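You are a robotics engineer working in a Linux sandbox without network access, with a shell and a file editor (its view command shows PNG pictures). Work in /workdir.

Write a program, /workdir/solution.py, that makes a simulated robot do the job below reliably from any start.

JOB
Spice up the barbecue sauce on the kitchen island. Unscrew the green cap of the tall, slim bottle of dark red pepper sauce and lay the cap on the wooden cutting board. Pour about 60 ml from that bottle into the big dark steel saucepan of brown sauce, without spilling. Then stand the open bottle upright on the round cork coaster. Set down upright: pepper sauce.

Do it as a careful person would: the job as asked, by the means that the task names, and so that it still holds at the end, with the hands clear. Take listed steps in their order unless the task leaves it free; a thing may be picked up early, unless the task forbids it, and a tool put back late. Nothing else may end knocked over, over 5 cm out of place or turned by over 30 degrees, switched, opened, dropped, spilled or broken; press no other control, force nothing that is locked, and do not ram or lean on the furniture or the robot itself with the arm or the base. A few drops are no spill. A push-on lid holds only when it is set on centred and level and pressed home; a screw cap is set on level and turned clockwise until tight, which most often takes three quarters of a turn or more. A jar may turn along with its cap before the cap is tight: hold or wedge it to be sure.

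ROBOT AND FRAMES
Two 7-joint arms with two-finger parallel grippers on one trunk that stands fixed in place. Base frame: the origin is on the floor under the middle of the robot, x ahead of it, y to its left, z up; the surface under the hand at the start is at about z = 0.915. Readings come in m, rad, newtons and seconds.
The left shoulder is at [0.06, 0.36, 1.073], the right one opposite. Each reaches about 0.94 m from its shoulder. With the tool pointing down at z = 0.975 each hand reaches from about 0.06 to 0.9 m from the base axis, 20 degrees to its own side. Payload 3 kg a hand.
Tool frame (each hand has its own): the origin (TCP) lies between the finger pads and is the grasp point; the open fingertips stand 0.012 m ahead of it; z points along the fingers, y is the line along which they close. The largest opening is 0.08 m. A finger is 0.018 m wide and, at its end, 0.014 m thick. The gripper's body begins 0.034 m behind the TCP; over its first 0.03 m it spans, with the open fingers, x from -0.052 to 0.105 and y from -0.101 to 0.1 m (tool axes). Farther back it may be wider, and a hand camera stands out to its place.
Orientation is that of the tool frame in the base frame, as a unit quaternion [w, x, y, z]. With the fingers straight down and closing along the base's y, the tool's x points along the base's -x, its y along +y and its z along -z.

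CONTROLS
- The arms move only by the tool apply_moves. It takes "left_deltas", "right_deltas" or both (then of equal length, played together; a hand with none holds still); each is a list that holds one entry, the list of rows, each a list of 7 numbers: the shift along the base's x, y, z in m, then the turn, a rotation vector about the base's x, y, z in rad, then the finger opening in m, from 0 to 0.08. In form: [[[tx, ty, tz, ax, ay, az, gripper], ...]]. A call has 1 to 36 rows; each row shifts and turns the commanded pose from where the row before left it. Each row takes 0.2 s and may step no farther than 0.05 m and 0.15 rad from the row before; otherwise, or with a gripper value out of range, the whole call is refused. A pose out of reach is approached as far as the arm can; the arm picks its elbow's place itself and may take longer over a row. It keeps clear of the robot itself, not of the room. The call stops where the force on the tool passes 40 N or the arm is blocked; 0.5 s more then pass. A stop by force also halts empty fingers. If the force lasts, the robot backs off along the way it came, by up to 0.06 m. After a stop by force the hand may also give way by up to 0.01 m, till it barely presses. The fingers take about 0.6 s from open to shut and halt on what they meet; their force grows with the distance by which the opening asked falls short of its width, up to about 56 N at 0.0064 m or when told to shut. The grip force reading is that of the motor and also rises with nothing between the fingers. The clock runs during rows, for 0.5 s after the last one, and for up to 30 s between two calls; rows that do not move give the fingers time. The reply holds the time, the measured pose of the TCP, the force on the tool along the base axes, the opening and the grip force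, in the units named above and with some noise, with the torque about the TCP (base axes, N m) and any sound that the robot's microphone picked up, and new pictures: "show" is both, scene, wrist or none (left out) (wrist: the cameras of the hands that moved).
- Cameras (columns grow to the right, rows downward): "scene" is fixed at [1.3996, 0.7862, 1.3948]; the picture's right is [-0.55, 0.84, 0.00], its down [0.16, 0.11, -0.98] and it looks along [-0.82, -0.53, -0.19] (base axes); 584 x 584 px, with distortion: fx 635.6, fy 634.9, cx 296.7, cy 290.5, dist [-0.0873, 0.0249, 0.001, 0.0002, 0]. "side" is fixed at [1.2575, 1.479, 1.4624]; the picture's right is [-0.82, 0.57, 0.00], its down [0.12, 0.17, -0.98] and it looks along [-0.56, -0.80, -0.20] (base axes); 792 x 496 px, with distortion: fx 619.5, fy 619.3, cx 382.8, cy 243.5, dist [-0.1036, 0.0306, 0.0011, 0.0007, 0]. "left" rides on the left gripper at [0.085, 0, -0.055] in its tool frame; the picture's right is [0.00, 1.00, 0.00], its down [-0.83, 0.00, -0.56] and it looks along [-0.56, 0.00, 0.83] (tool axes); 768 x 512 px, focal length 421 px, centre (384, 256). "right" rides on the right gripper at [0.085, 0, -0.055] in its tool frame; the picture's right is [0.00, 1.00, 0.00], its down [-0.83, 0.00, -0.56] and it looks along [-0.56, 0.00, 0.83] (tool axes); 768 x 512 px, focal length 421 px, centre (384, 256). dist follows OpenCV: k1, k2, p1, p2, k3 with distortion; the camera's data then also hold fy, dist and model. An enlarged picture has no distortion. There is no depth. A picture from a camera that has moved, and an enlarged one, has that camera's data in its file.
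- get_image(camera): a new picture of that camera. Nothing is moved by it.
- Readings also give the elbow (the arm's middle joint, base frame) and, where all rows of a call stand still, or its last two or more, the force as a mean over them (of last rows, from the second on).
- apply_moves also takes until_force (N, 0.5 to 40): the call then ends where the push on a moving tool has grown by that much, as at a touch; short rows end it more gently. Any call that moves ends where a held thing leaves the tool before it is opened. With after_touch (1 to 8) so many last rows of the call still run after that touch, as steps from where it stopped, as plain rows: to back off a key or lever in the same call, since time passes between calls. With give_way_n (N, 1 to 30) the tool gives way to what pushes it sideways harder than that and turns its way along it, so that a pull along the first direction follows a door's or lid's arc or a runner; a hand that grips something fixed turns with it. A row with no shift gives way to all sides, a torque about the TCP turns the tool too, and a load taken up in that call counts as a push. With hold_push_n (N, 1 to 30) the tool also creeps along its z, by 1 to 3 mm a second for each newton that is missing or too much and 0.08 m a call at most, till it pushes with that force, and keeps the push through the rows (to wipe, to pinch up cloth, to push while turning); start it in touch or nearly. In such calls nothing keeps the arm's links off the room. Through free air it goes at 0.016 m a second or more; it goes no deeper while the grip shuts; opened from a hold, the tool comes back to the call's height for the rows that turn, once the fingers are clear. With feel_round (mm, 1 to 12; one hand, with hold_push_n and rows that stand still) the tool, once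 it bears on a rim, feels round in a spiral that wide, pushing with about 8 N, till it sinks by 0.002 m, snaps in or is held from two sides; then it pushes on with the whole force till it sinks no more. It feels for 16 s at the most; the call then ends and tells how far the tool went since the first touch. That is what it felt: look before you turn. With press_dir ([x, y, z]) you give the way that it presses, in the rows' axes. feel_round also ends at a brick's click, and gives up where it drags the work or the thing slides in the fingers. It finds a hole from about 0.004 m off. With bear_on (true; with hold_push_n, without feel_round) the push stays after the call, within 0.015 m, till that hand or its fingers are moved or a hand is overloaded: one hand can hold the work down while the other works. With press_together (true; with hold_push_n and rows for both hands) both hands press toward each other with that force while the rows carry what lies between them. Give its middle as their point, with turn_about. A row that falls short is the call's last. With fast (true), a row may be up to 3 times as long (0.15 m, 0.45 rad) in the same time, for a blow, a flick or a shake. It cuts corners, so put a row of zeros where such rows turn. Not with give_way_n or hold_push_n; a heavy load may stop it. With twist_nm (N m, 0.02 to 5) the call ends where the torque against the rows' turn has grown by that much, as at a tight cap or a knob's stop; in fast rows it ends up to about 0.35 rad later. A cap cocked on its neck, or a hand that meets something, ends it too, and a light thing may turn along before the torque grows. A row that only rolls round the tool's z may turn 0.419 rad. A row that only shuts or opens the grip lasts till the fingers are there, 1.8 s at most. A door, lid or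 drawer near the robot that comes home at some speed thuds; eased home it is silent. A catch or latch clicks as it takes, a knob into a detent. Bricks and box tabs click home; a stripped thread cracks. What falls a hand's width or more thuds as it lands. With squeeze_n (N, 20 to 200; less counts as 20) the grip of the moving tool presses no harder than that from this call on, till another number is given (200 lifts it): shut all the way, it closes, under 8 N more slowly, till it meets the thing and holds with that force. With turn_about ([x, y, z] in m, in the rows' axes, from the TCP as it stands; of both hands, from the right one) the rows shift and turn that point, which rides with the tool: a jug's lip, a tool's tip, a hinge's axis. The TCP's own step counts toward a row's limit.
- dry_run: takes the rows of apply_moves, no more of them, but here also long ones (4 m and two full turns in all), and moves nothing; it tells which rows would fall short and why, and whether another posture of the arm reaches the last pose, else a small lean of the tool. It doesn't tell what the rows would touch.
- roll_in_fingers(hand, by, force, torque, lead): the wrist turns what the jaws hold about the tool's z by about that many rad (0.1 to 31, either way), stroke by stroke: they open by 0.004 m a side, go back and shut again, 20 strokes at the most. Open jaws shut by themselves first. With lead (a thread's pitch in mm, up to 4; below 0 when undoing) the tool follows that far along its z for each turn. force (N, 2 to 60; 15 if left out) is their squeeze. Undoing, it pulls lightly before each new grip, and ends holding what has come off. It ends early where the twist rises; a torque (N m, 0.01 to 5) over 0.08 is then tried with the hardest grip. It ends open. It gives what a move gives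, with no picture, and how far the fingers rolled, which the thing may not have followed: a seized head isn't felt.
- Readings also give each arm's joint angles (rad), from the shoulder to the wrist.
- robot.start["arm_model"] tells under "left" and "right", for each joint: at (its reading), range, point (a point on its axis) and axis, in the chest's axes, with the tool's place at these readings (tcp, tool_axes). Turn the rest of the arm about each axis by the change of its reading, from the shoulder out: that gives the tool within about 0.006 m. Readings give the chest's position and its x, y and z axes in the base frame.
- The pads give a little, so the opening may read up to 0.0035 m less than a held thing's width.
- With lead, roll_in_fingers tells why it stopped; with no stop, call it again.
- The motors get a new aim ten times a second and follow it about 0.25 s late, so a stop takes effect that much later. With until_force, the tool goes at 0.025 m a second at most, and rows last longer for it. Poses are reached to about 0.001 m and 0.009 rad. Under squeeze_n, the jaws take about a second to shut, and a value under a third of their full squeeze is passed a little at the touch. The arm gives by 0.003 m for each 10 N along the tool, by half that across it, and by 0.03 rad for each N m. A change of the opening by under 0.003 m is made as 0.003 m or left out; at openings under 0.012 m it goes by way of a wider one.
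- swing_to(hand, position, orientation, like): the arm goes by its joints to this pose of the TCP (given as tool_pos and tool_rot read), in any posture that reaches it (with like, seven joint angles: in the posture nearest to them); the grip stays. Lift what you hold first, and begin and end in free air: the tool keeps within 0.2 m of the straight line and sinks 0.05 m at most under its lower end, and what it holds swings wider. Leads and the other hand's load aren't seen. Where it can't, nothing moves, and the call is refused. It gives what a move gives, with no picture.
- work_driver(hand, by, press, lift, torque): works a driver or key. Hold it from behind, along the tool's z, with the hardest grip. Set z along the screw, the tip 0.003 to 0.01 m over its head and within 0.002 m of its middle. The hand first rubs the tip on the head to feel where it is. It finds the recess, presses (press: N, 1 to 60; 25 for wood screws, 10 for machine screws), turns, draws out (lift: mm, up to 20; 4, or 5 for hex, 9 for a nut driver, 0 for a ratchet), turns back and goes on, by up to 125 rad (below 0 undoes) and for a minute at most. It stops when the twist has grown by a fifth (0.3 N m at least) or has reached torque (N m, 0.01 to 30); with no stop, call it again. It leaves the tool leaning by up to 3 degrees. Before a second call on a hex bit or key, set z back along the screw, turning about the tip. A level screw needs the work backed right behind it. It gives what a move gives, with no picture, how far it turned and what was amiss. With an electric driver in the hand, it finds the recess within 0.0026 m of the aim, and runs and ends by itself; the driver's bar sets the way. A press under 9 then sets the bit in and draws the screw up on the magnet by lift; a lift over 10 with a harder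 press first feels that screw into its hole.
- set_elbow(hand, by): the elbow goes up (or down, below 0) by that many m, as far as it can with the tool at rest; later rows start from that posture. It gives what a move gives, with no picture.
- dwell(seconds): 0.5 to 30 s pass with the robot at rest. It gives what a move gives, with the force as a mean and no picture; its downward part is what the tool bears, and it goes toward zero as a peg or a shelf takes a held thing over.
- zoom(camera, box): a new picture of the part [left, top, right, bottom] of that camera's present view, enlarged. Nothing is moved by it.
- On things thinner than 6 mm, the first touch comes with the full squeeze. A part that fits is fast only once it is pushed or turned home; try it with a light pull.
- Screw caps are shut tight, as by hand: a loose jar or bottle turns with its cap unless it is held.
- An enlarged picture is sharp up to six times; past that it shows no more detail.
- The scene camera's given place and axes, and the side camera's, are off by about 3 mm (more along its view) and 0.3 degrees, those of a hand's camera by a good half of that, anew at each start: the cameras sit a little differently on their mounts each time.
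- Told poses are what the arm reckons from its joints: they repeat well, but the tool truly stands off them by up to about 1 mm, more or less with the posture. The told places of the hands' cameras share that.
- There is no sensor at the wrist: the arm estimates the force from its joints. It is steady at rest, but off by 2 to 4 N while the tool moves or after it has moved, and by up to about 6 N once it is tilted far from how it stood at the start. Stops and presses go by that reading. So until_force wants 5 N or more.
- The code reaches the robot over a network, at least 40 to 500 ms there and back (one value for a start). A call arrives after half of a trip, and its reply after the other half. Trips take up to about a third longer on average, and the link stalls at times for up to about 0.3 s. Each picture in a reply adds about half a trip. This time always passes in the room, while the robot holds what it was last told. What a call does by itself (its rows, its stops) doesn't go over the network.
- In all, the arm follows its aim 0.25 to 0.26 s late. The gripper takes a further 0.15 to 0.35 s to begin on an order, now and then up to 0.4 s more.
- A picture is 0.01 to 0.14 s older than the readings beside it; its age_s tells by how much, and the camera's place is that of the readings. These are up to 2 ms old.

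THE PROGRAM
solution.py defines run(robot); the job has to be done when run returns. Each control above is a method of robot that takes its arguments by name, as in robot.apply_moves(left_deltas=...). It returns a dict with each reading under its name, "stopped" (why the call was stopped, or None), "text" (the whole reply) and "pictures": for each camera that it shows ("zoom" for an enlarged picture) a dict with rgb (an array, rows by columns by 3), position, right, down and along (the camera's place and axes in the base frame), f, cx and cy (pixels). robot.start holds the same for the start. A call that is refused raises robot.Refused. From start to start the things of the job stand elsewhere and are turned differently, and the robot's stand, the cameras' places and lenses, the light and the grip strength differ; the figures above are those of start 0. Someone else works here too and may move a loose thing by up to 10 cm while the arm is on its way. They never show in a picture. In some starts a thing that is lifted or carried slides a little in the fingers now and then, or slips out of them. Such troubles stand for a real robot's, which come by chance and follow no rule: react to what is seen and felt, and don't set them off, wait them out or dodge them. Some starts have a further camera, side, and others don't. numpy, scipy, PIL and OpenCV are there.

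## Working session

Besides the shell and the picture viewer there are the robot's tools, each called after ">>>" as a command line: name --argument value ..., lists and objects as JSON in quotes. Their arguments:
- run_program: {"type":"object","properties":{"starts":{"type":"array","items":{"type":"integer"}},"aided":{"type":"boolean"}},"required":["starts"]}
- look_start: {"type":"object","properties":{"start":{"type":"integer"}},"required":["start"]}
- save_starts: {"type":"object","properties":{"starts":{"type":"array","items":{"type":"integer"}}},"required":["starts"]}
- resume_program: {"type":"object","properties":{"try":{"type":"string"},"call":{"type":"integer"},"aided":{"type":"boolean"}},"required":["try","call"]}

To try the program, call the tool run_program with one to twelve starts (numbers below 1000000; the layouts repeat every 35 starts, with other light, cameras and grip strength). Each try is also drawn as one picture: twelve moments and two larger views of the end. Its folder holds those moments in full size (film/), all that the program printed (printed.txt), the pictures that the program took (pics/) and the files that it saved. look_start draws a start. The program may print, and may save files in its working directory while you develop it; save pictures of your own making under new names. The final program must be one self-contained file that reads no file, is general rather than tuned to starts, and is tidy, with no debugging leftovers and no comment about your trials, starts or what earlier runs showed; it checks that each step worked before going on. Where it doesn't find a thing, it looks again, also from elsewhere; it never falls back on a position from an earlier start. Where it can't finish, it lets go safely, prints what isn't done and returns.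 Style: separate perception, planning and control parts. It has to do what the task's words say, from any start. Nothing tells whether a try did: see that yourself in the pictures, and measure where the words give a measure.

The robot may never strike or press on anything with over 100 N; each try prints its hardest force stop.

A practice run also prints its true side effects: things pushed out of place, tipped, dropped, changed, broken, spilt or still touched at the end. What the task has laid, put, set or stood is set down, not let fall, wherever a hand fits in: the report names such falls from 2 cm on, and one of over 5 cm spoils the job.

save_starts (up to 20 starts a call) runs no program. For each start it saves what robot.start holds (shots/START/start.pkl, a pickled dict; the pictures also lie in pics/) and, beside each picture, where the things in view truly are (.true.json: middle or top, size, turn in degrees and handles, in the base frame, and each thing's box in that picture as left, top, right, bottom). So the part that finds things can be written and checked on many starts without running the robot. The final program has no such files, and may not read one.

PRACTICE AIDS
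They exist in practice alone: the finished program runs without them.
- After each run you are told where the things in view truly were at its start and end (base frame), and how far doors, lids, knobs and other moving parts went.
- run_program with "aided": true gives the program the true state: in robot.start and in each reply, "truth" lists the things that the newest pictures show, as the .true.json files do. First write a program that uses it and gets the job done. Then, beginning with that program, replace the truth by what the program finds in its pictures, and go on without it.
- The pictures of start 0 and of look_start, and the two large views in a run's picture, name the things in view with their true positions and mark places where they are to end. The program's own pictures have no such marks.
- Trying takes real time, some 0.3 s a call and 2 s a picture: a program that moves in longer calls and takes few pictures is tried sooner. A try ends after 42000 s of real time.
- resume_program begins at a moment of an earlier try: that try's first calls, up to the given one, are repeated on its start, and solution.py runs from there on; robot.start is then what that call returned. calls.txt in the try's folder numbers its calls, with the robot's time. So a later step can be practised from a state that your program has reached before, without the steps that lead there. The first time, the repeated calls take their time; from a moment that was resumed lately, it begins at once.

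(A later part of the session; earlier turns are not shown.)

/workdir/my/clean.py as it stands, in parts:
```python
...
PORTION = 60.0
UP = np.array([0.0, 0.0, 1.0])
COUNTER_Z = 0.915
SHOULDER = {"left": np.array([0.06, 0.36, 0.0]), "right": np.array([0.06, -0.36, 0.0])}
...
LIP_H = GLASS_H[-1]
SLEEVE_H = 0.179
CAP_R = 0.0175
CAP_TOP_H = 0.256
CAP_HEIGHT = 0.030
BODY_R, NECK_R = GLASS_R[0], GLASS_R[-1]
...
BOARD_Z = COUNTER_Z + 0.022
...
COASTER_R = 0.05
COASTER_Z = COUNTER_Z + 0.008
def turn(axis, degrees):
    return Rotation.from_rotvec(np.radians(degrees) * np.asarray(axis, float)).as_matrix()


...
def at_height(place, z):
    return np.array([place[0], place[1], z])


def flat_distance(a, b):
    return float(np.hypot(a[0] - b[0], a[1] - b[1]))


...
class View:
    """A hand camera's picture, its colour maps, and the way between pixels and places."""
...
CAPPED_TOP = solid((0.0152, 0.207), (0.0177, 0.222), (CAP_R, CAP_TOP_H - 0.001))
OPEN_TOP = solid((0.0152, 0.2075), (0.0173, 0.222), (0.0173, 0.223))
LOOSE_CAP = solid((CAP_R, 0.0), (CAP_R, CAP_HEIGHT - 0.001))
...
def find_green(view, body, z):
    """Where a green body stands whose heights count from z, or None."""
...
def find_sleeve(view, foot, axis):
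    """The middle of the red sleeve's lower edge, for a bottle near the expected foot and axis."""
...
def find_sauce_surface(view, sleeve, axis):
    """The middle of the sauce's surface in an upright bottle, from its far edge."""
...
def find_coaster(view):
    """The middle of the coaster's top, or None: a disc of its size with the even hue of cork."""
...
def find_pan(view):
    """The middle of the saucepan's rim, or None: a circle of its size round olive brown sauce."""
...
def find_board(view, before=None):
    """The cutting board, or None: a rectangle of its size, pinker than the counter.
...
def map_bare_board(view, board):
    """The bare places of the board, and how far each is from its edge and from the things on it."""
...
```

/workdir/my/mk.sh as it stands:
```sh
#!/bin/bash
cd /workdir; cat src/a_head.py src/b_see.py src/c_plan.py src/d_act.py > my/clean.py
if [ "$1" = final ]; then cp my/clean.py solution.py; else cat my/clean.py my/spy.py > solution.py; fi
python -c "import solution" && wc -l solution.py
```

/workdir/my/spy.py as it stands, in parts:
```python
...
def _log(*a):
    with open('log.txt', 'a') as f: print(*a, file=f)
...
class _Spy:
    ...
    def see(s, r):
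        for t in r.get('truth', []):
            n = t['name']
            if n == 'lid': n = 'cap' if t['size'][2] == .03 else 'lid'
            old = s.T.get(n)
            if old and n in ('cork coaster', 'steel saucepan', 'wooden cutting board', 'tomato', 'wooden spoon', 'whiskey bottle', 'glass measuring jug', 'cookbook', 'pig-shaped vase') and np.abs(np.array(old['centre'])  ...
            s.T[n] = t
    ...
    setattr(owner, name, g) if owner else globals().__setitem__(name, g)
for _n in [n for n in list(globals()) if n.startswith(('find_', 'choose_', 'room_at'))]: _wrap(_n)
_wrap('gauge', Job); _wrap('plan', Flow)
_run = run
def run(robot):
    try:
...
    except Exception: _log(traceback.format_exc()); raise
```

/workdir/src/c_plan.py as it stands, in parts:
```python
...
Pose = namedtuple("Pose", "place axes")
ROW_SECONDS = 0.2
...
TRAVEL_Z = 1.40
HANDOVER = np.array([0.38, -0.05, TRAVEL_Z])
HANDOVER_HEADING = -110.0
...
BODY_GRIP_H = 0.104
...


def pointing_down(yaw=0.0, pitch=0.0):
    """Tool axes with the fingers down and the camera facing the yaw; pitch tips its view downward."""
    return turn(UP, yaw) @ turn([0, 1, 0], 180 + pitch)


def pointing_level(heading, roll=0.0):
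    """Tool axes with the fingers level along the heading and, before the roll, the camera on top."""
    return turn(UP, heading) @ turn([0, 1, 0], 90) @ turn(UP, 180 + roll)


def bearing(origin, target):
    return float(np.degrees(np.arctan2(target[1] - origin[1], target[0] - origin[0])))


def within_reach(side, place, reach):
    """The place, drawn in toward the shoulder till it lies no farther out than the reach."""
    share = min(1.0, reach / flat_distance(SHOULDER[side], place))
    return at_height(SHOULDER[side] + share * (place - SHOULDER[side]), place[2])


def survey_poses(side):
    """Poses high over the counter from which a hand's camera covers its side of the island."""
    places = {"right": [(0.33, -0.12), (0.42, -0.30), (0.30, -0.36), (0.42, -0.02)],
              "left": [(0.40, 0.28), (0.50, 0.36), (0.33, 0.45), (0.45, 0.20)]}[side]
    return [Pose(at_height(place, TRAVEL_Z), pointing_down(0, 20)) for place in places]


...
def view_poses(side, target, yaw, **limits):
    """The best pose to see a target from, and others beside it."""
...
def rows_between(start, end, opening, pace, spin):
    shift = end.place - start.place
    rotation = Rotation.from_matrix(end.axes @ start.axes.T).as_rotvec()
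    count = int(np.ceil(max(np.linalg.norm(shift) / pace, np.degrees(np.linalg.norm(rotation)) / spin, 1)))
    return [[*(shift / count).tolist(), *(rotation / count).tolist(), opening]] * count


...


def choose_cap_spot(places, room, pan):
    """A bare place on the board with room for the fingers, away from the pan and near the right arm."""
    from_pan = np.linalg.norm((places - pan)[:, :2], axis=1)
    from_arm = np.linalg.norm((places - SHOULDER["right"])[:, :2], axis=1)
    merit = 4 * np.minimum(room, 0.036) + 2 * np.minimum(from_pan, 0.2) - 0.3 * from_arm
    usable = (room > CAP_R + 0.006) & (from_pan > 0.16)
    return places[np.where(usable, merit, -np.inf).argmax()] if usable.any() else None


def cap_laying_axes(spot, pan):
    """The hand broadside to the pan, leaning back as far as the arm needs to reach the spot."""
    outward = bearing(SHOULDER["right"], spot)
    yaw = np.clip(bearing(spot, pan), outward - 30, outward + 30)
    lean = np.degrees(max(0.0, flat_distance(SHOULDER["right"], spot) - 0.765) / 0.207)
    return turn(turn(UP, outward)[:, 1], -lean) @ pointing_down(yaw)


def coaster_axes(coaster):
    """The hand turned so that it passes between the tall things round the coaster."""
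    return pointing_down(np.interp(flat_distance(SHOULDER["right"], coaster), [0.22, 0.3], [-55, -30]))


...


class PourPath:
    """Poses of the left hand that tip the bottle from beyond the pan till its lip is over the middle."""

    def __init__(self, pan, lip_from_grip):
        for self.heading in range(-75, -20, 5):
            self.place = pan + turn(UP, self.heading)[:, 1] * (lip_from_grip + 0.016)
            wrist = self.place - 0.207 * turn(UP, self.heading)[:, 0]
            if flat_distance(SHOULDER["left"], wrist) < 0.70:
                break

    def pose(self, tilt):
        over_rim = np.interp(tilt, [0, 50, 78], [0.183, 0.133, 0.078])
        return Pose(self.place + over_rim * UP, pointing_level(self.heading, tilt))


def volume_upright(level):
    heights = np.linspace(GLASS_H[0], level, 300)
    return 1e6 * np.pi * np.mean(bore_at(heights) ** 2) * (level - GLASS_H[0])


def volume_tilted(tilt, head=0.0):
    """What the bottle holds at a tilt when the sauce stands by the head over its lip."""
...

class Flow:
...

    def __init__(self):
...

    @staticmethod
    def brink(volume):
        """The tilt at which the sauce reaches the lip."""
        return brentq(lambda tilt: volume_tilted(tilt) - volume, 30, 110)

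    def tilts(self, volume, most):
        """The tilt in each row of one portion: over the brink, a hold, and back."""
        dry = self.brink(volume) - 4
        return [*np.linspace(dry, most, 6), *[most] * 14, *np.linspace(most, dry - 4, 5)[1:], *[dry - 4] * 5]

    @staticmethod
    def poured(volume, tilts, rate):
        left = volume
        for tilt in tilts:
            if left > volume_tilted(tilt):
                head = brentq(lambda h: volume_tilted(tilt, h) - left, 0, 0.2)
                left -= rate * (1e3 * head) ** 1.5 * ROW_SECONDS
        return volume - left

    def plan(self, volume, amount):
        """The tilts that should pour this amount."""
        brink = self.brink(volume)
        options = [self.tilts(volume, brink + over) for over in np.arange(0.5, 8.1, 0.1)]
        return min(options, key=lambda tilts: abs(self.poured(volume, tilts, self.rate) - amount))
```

View /workdir/my/t.png

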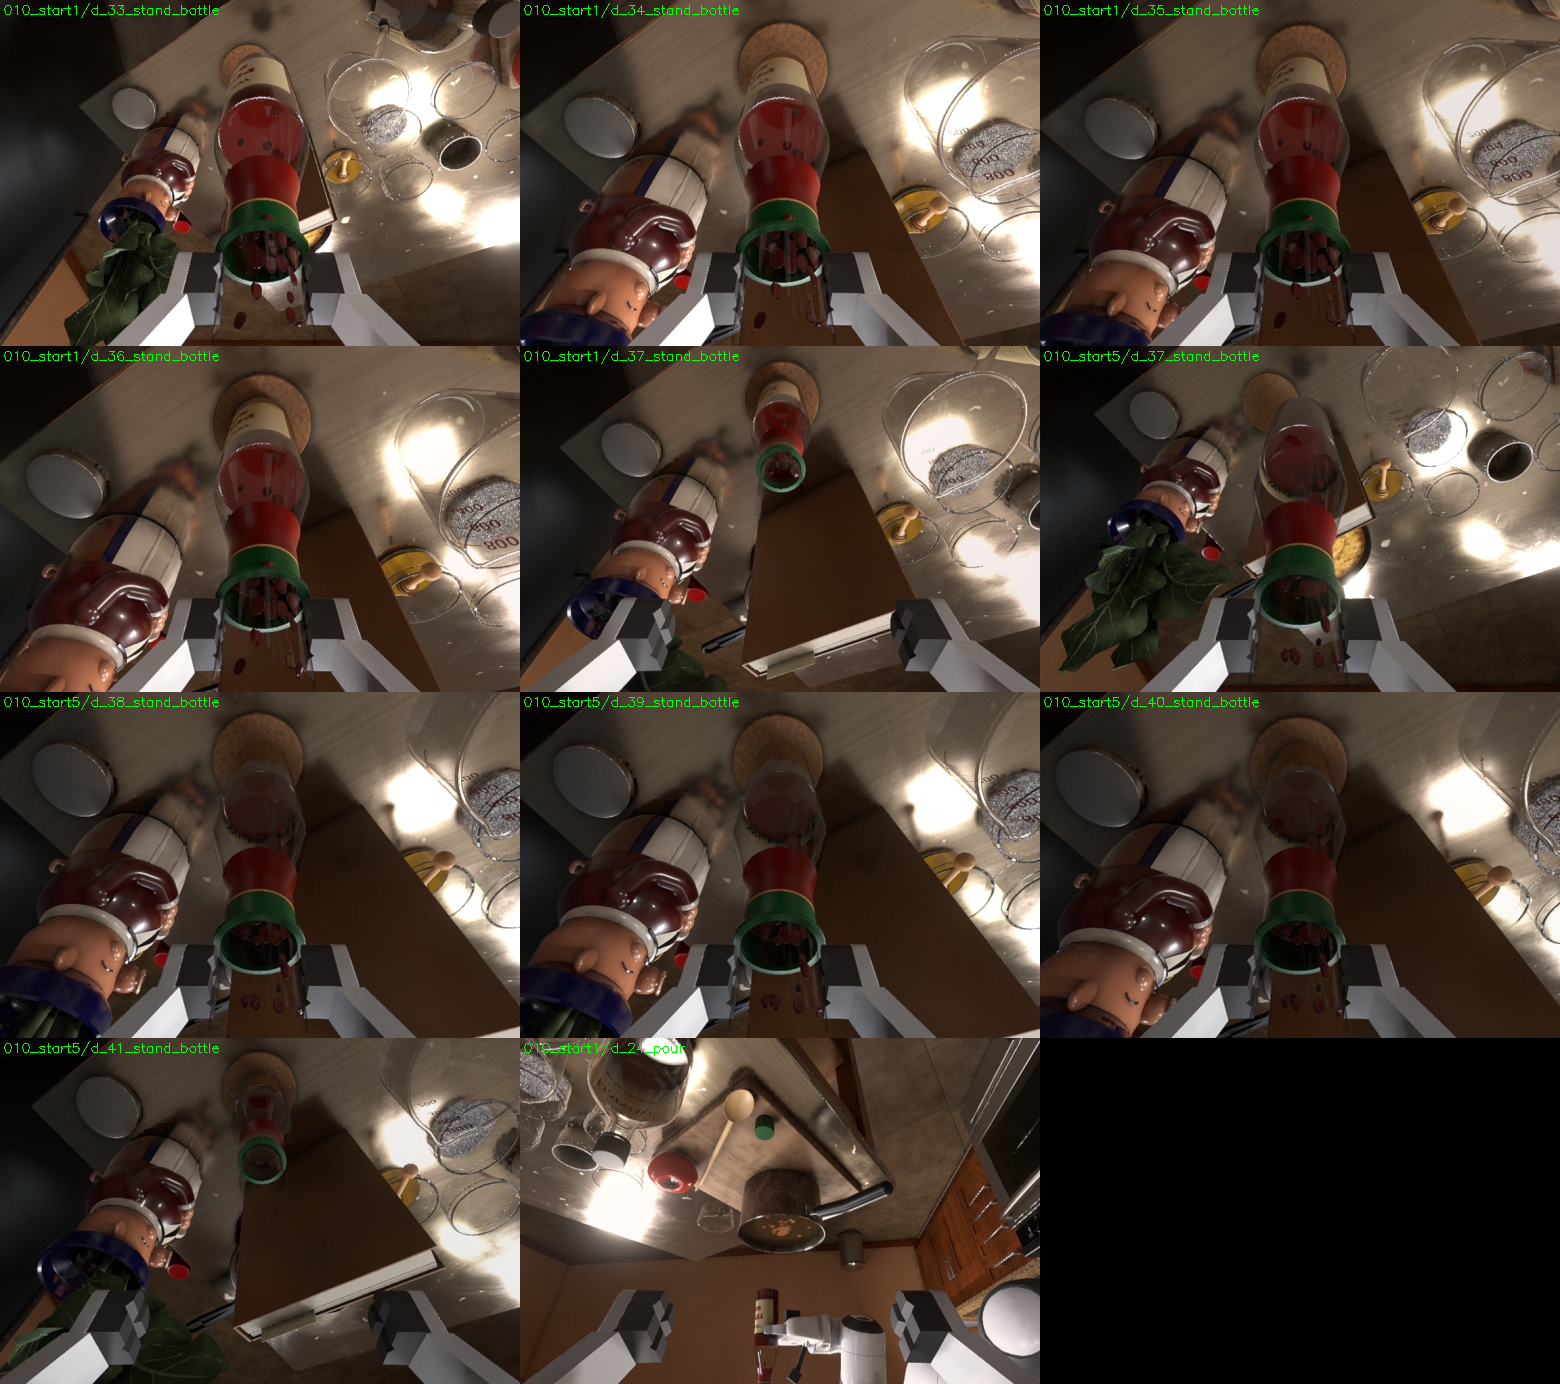

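```bash
cd /workdir && python - <<'E'
s=open('src/c_plan.py').read()
s=s.replace('''CAP_GRIP_H = 0.240
''','''CARRY_GRIP_H = 0.230
CAP_GRIP_H = 0.241
''')
s=s.replace('''NECK_GRIP_H = 0.239
''','''NECK_GRIP_H = 0.228
''')
s=s.replace('''class PourPath:''','''def coaster_view_poses(coaster):
    """Poses from which the coaster shows beside the bottle that hangs from the hand."""
    places = [at_height(coaster, TRAVEL_Z) + [-back, left, 0]
              for back, left in ((0.02, 0.13), (0.08, 0.18), (0.10, 0.04), (0.0, 0.22))]
    return [Pose(within_reach("right", place, 0.5), coaster_axes(coaster)) for place in places]


class PourPath:''')
a=s.index('class Flow:')
s=s[:a]+'''class Flow:
    """How the thick sauce runs over the lip."""

    def __init__(self):
        self.rate = 0.53

    @staticmethod
    def brink(volume):
        """The tilt at which the sauce reaches the lip."""
        return brentq(lambda tilt: volume_tilted(tilt) - volume, 30, 110)

    def tilts(self, volume, most):
        """The tilt in each row of one portion: over the brink, a hold, and back."""
        dry = self.brink(volume) - 4
        return [*np.linspace(dry, most, 6), *[most] * 14, *np.linspace(most, dry - 4, 5)[1:], *[dry - 4] * 5]

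    @staticmethod
    def poured(volume, tilts, rate):
        left = volume
        for tilt in tilts:
            if left > volume_tilted(tilt):
                head = brentq(lambda h: volume_tilted(tilt, h) - left, 0, 0.2)
                left -= rate * (1e3 * head) ** 1.5 * ROW_SECONDS
        return volume - left

    def plan(self, volume, amount):
        """The tilts that should pour this amount."""
        brink = self.brink(volume)
        options = [self.tilts(volume, brink + over) for over in np.arange(0.5, 8.1, 0.1)]
        return min(options, key=lambda tilts: abs(self.poured(volume, tilts, self.rate) - amount))
'''
open('src/c_plan.py','w').write(s)
E
cat > src/d_act.py <<'E'


# ======================================================================================
# Control
# ======================================================================================

OPEN = 0.08
ATTEMPTS = 5


class Stuck(Exception):
    """A step of the job can't be done."""


class Hand:
    """One arm with its gripper and camera. It keeps track of the pose that it was last told."""

    def __init__(self, robot, side, readings):
        self.robot, self.side, self.readings = robot, side, readings
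        self.aim = self.pose
        self.opening = OPEN

    @property
    def pose(self):
        w, x, y, z = self.readings[f"{self.side}_tool_rot"]
        return Pose(np.array(self.readings[f"{self.side}_tool_pos"]), Rotation.from_quat([x, y, z, w]).as_matrix())

    @property
    def wrist_angle(self):
        return np.degrees(self.readings[f"{self.side}_joint angles"][6])

    def holds(self, radius):
        """Whether the shut fingers stand as far apart as a round thing of this radius is wide."""
        return self.opening == 0 and -0.005 < self.readings[f"{self.side}_width"] - 2 * radius < 0.0065

    def look(self):
        return View(self.robot.get_image(camera=self.side)["pictures"][self.side])

    def play(self, rows, **options):
        """Run rows; tell whether all of them ran."""
        for first in range(0, len(rows), 36):
            deltas = {f"{self.side}_deltas": [rows[first:first + 36]]}
            self.readings.update(self.robot.apply_moves(**deltas, **options))
            if self.readings["stopped"]:
                self.aim = self.pose
                return False
        return True

    def move(self, *poses, pace=0.03, spin=7.0, **options):
        """Go through the poses in straight lines; tell whether the hand got to the last."""
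        rows = []
        for pose in poses:
            rows += rows_between(self.aim, pose, self.opening, pace, spin)
            self.aim = pose
        return self.play(rows, **options) and np.linalg.norm(self.pose.place - self.aim.place) < 0.012

    def go(self, *poses, **options):
        if not self.move(*poses, **options):
            raise Stuck(f"the {self.side} arm didn't get where it was sent ({self.readings['stopped']})")

    def at(self, z):
        """The present aim at another height."""
        return Pose(at_height(self.aim.place, z), self.aim.axes)

    def back(self, distance):
        """The present aim, drawn back along the fingers."""
        return Pose(self.aim.place - distance * self.aim.axes[:, 2], self.aim.axes)

    def touch_down(self, z):
        """Sink till the held thing stands, as it should with the hand at z; tell whether it does."""
        for _ in range(ATTEMPTS):
            before = self.pose.place[2]
            if self.move(self.at(z - 0.012), pace=0.003, until_force=5):
                return False
            if self.pose.place[2] < z + 0.004 or before - self.pose.place[2] < 0.002:
                return self.pose.place[2] < z + 0.02
        return False

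    def grip(self, opening):
        self.opening = opening
        self.play([[0, 0, 0, 0, 0, 0, opening]])

    def unscrew(self):
        """Turn what the fingers hold anticlockwise; tell whether it came off."""
        self.readings.update(self.robot.roll_in_fingers(hand=self.side, by=-12, force=40, torque=2, lead=-3))
        self.aim = self.pose
        return "come off" in (self.readings["stopped"] or "")

    def wait(self, seconds):
        self.readings.update(self.robot.dwell(seconds=seconds))


class Job:
    """The steps of the job, and what is known of the things between them."""

    def __init__(self, robot):
        readings = dict(robot.start)
        self.left, self.right = Hand(robot, "left", readings), Hand(robot, "right", readings)
        self.home = self.coaster = self.board = self.pan = None
        self.sleeve_over_grip = None
        self.poured = 0.0

    @staticmethod
    def search(hand, poses, finder, name):
        """Look from one pose after the other till the finder finds its thing."""
        for pose in poses:
            if hand.move(pose, pace=0.02):
                found = finder(hand.look())
                if found is not None:
                    return found
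        raise Stuck(f"the {name} wasn't found")

    def survey(self):
        left, right = self.left, self.right
        self.board = self.search(left, survey_poses("left"), find_board, "cutting board")
        views = view_poses("left", self.board.middle, 0)
        self.board = self.search(left, views, find_board, "cutting board")
        self.pan = self.search(left, views + survey_poses("left"), find_pan, "saucepan")
        self.coaster = self.search(right, survey_poses("right"), find_coaster, "coaster")
        left.go(Pose(np.array([0.46, 0.28, 1.36]), pointing_down(70)),
                Pose(np.array([0.47, 0.20, 1.30]), pointing_level(HANDOVER_HEADING)))

    def grip_from_above(self, foot, body, grip_h, radius, hovers, axes):
        """Come down on a green top with the right hand, aiming anew from each hover, and grip it."""
        right = self.right
        for hover in hovers:
            right.go(Pose(foot + (grip_h + hover) * UP, axes))
            seen = find_green(right.look(), body, foot[2])
            if seen is None or flat_distance(seen, foot) > 0.015:
                return False
            foot = seen
        if not right.move(Pose(foot + grip_h * UP, axes), until_force=8):
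            return False
        seen = find_green(right.look(), body, foot[2])
        if seen is not None and flat_distance(seen, foot) > 0.008:
            return False
        right.grip(0)
        return right.holds(radius)

    def lift_bottle(self):
        right = self.right
        for _ in range(ATTEMPTS):
            self.home = self.search(right, survey_poses("right"),
                                    lambda view: find_green(view, CAPPED_TOP, COUNTER_Z), "pepper sauce")
            if self.grip_from_above(self.home, CAPPED_TOP, CARRY_GRIP_H, CAP_R, (0.11, 0.055), pointing_down()):
                if right.move(right.at(1.28), pace=0.015) and right.holds(CAP_R):
                    return
            right.grip(OPEN)
            right.go(right.at(1.28))
        raise Stuck("the bottle couldn't be picked up")

    def pass_to_left(self):
        left, right = self.left, self.right
        right.go(Pose(within_reach("right", right.at(TRAVEL_Z).place, 0.5), pointing_down()),
                 Pose(HANDOVER, pointing_down()), pace=0.02)
        if not right.holds(CAP_R):
            raise Stuck("the bottle slipped out of the fingers")
        axes = pointing_level(HANDOVER_HEADING)
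        foot = HANDOVER - CARRY_GRIP_H * UP
        left.go(Pose(foot + (BODY_GRIP_H + 0.01) * UP - 0.06 * axes[:, 2], axes))
        sleeve = find_sleeve(left.look(), foot, UP)
        grip = at_height(foot, sleeve.values[2] - SLEEVE_H + BODY_GRIP_H)
        left.go(Pose(grip - 0.05 * axes[:, 2], axes))
        left.go(Pose(grip - 0.002 * axes[:, 2], axes), until_force=8)
        left.grip(0)
        if not left.holds(BODY_R):
            raise Stuck("the left hand didn't get hold of the bottle")
        right.grip(OPEN)

    def gauge(self):
        """The volume in the upright bottle in the left hand; notes how high the bottle sits in the hand."""
        left = self.left
        for _ in range(3):
            place, axes = left.pose
            view = left.look()
            sleeve = find_sleeve(view, place - BODY_GRIP_H * axes[:, 0], axes[:, 0])
            surface = find_sauce_surface(view, sleeve.values, axes[:, 0])
            if sleeve.support > 0.4 and surface.support > 0.25:
                self.sleeve_over_grip = (sleeve.values - place) @ axes[:, 0]
                return volume_upright(SLEEVE_H - np.linalg.norm(sleeve.values - surface.values))
            left.wait(1.5)
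        raise Stuck("the sauce's level couldn't be read")

    def foot_in_left(self):
        """Where the foot of the upright bottle in the left hand is."""
        self.gauge()
        return self.left.pose.place + (self.sleeve_over_grip - SLEEVE_H) * UP

    def unscrew_cap(self):
        left, right = self.left, self.right
        right.go(right.at(self.foot_in_left()[2] + CAP_GRIP_H))
        wound = right.wrist_angle
        if not any(right.unscrew() for _ in range(3)):
            raise Stuck("the cap didn't come off")
        right.grip(0)
        right.go(right.back(0.035), until_force=10)
        if not right.holds(CAP_R):
            raise Stuck("the cap isn't in the fingers")
        left.go(left.back(0.12), Pose(np.array([0.56, 0.45, 1.27]), pointing_level(-75)), pace=0.02)
        wound -= right.wrist_angle
        right.go(Pose(HANDOVER, turn(UP, -wound / 2) @ right.aim.axes), Pose(HANDOVER, pointing_down()))

    def board_views(self):
        return view_poses("right", self.board.middle, bearing(SHOULDER["right"], self.board.middle),
                          z=1.33, reach=0.54)

    def find_cap_spot(self, view):
        board, pan = find_board(view, self.board), find_pan(view)
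        if board is None or pan is None:
            return None
        self.board, self.pan = board, pan
        return choose_cap_spot(*map_bare_board(view, board), pan)

    def lay_cap(self):
        right = self.right
        standing = BOARD_Z + CAP_GRIP_H - (CAP_TOP_H - CAP_HEIGHT)
        for _ in range(ATTEMPTS):
            spot = self.search(right, self.board_views(), self.find_cap_spot, "bare place on the board")
            right.go(Pose(spot + 0.17 * UP, cap_laying_axes(spot, self.pan)))
            if room_at(*map_bare_board(right.look(), self.board), spot) > CAP_R + 0.005:
                right.go(right.at(standing + 0.022))
                if right.touch_down(standing):
                    break
                right.go(right.at(BOARD_Z + 0.17))
        else:
            raise Stuck("the cap couldn't be set down on the board")
        right.grip(0.055)
        right.go(right.at(BOARD_Z + 0.17))
        right.opening = OPEN
        cap = self.search(right, [right.aim, *self.board_views()],
                          lambda view: find_green(view, LOOSE_CAP, BOARD_Z), "cap")
        right.go(self.board_views()[0])
        if flat_distance(cap, spot) > 0.02:
            raise Stuck("the cap didn't stay where it was laid")

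    def look_for_pan(self):
        views = view_poses("right", self.pan, bearing(SHOULDER["right"], self.pan), z=1.33, reach=0.5)
        self.pan = self.search(self.right, views, find_pan, "saucepan")
        return PourPath(self.pan, self.sleeve_over_grip + LIP_H - SLEEVE_H)

    def pour_portion(self, tilts):
        """Tip the bottle through the tilts, once the pan is seen under its lip, and right it again."""
        left = self.left
        for _ in range(ATTEMPTS):
            path = self.look_for_pan()
            left.go(*[path.pose(tilt) for tilt in (0, 25, 50, tilts[0] - 5)], pace=0.02, spin=6)
            pan = find_pan(self.right.look())
            in_place = pan is not None and flat_distance(pan, self.pan) < 0.015
            if in_place:
                left.go(*[path.pose(tilt) for tilt in (tilts[0] - 2, *tilts)])
            left.go(*[path.pose(tilt) for tilt in (50, 25, 0)], pace=0.02, spin=6)
            if in_place:
                return
        raise Stuck("the saucepan wasn't seen under the bottle")

    def pour(self):
        left = self.left
        flow = Flow()
        left.go(self.look_for_pan().pose(0), pace=0.02)
        left.wait(2)
        full = volume = self.gauge()
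        for share in (0.55, 0.8, 1.0, 1.0, 1.2, 1.5, 2.0):
            self.pour_portion(flow.plan(volume, share * (PORTION - self.poured)))
            left.wait(2)
            volume = self.gauge()
            self.poured = full - volume
            if self.poured > PORTION - 3.5:
                print(f"Poured {self.poured:.0f} ml.")
                return
        raise Stuck(f"only {self.poured:.0f} ml were poured")

    def pass_to_right(self):
        left, right = self.left, self.right
        above = Pose(HANDOVER + 0.055 * UP, pointing_down())
        right.go(above)
        axes = pointing_level(HANDOVER_HEADING)
        grip = Pose(HANDOVER - (NECK_GRIP_H - SLEEVE_H + self.sleeve_over_grip) * UP, axes)
        left.go(Pose(grip.place - 0.15 * axes[:, 2], axes), grip, pace=0.02)
        for _ in range(ATTEMPTS):
            z = self.foot_in_left()[2]
            foot = self.search(right, [above], lambda view: find_green(view, OPEN_TOP, z), "bottle's neck")
            if self.grip_from_above(foot, OPEN_TOP, NECK_GRIP_H, NECK_R, (0.047,), pointing_down()):
                left.grip(OPEN)
                left.go(left.back(0.15))
                return
            right.grip(OPEN)
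            right.go(right.at(above.place[2]))
        raise Stuck("the right hand didn't get hold of the neck")

    def lower_onto_coaster(self):
        """Bring the bottle down on the coaster, looking at it on the way; tell whether it stands on it."""
        right = self.right
        self.coaster = self.search(right, coaster_view_poses(self.coaster), find_coaster, "coaster")
        axes = coaster_axes(self.coaster)
        high = Pose(within_reach("right", at_height(self.coaster, TRAVEL_Z), 0.5), axes)
        way = [high, Pose(at_height(self.coaster, 1.36), axes)]
        for hover in (0.05, 0.018):
            right.go(*way, Pose(self.coaster + (NECK_GRIP_H + hover) * UP, axes), pace=0.02)
            way = []
            seen = find_coaster(right.look())
            if seen is None or flat_distance(seen, self.coaster) > 0.015:
                break
            self.coaster = seen
        else:
            right.go(Pose(at_height(self.coaster, right.aim.place[2]), axes))
            if right.touch_down(COASTER_Z + NECK_GRIP_H):
                return True
        right.go(right.at(1.36), high, pace=0.02)
        return False

    def stand_bottle(self):
        right = self.right
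        if not any(self.lower_onto_coaster() for _ in range(ATTEMPTS)):
            raise Stuck("the bottle couldn't be set down on the coaster")
        right.grip(OPEN)
        right.go(right.at(1.28))
        view = right.look()
        foot, coaster = find_green(view, OPEN_TOP, COASTER_Z), find_coaster(view)
        if foot is None or flat_distance(foot, self.coaster if coaster is None else coaster) > COASTER_R - BODY_R:
            raise Stuck("the bottle isn't seen on the coaster")


def run(robot):
    job = Job(robot)
    try:
        job.survey()
        job.lift_bottle()
        job.pass_to_left()
        job.unscrew_cap()
        job.lay_cap()
        job.pour()
        job.pass_to_right()
        job.stand_bottle()
    except (Stuck, robot.Refused) as why:
        print(f"Not finished: {why}")
E
python - <<'E'
s=open('/workdir/src/c_plan.py').read()
s=s.replace('''def choose_cap_spot(''','''def room_at(places, room, spot):
    """How far from a spot the board is bare."""
    return np.max(room - np.linalg.norm(places - spot, axis=1), initial=0.0)


def choose_cap_spot(''')
open('/workdir/src/c_plan.py','w').write(s)
s=open('/workdir/my/spy.py').read()
s=s.replace("startswith(('find_', 'choose_'))","startswith(('find_', 'choose_', 'room_at'))")
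s=s.replace('''    try: _run(_Spy(robot))
''','''    try:
        spy = _Spy(robot); _run(spy)
        for c in ('right', 'left', 'scene'): spy.see(robot.get_image(camera=c))
        T = spy.T; b, c, k, bd = (T.get(n) for n in ('pepper sauce bottle', 'cork coaster', 'cap', 'wooden cutting board'))
        _log('END bottle-coaster', np.round((np.array(b['centre']) - c['centre']) * 1e3), 'tilt', b['tilt'], 'cap-board', np.round((np.array(k['centre']) - bd['centre']) * 1e3), 'tilt', k['tilt'])
''')
s=s.replace("'whiskey bottle', 'glass measuring jug')","'whiskey bottle', 'glass measuring jug', 'cookbook', 'pig-shaped vase')")
open('/workdir/my/spy.py','w').write(s)
E
my/mk.sh
```

```text
921 solution.py
```

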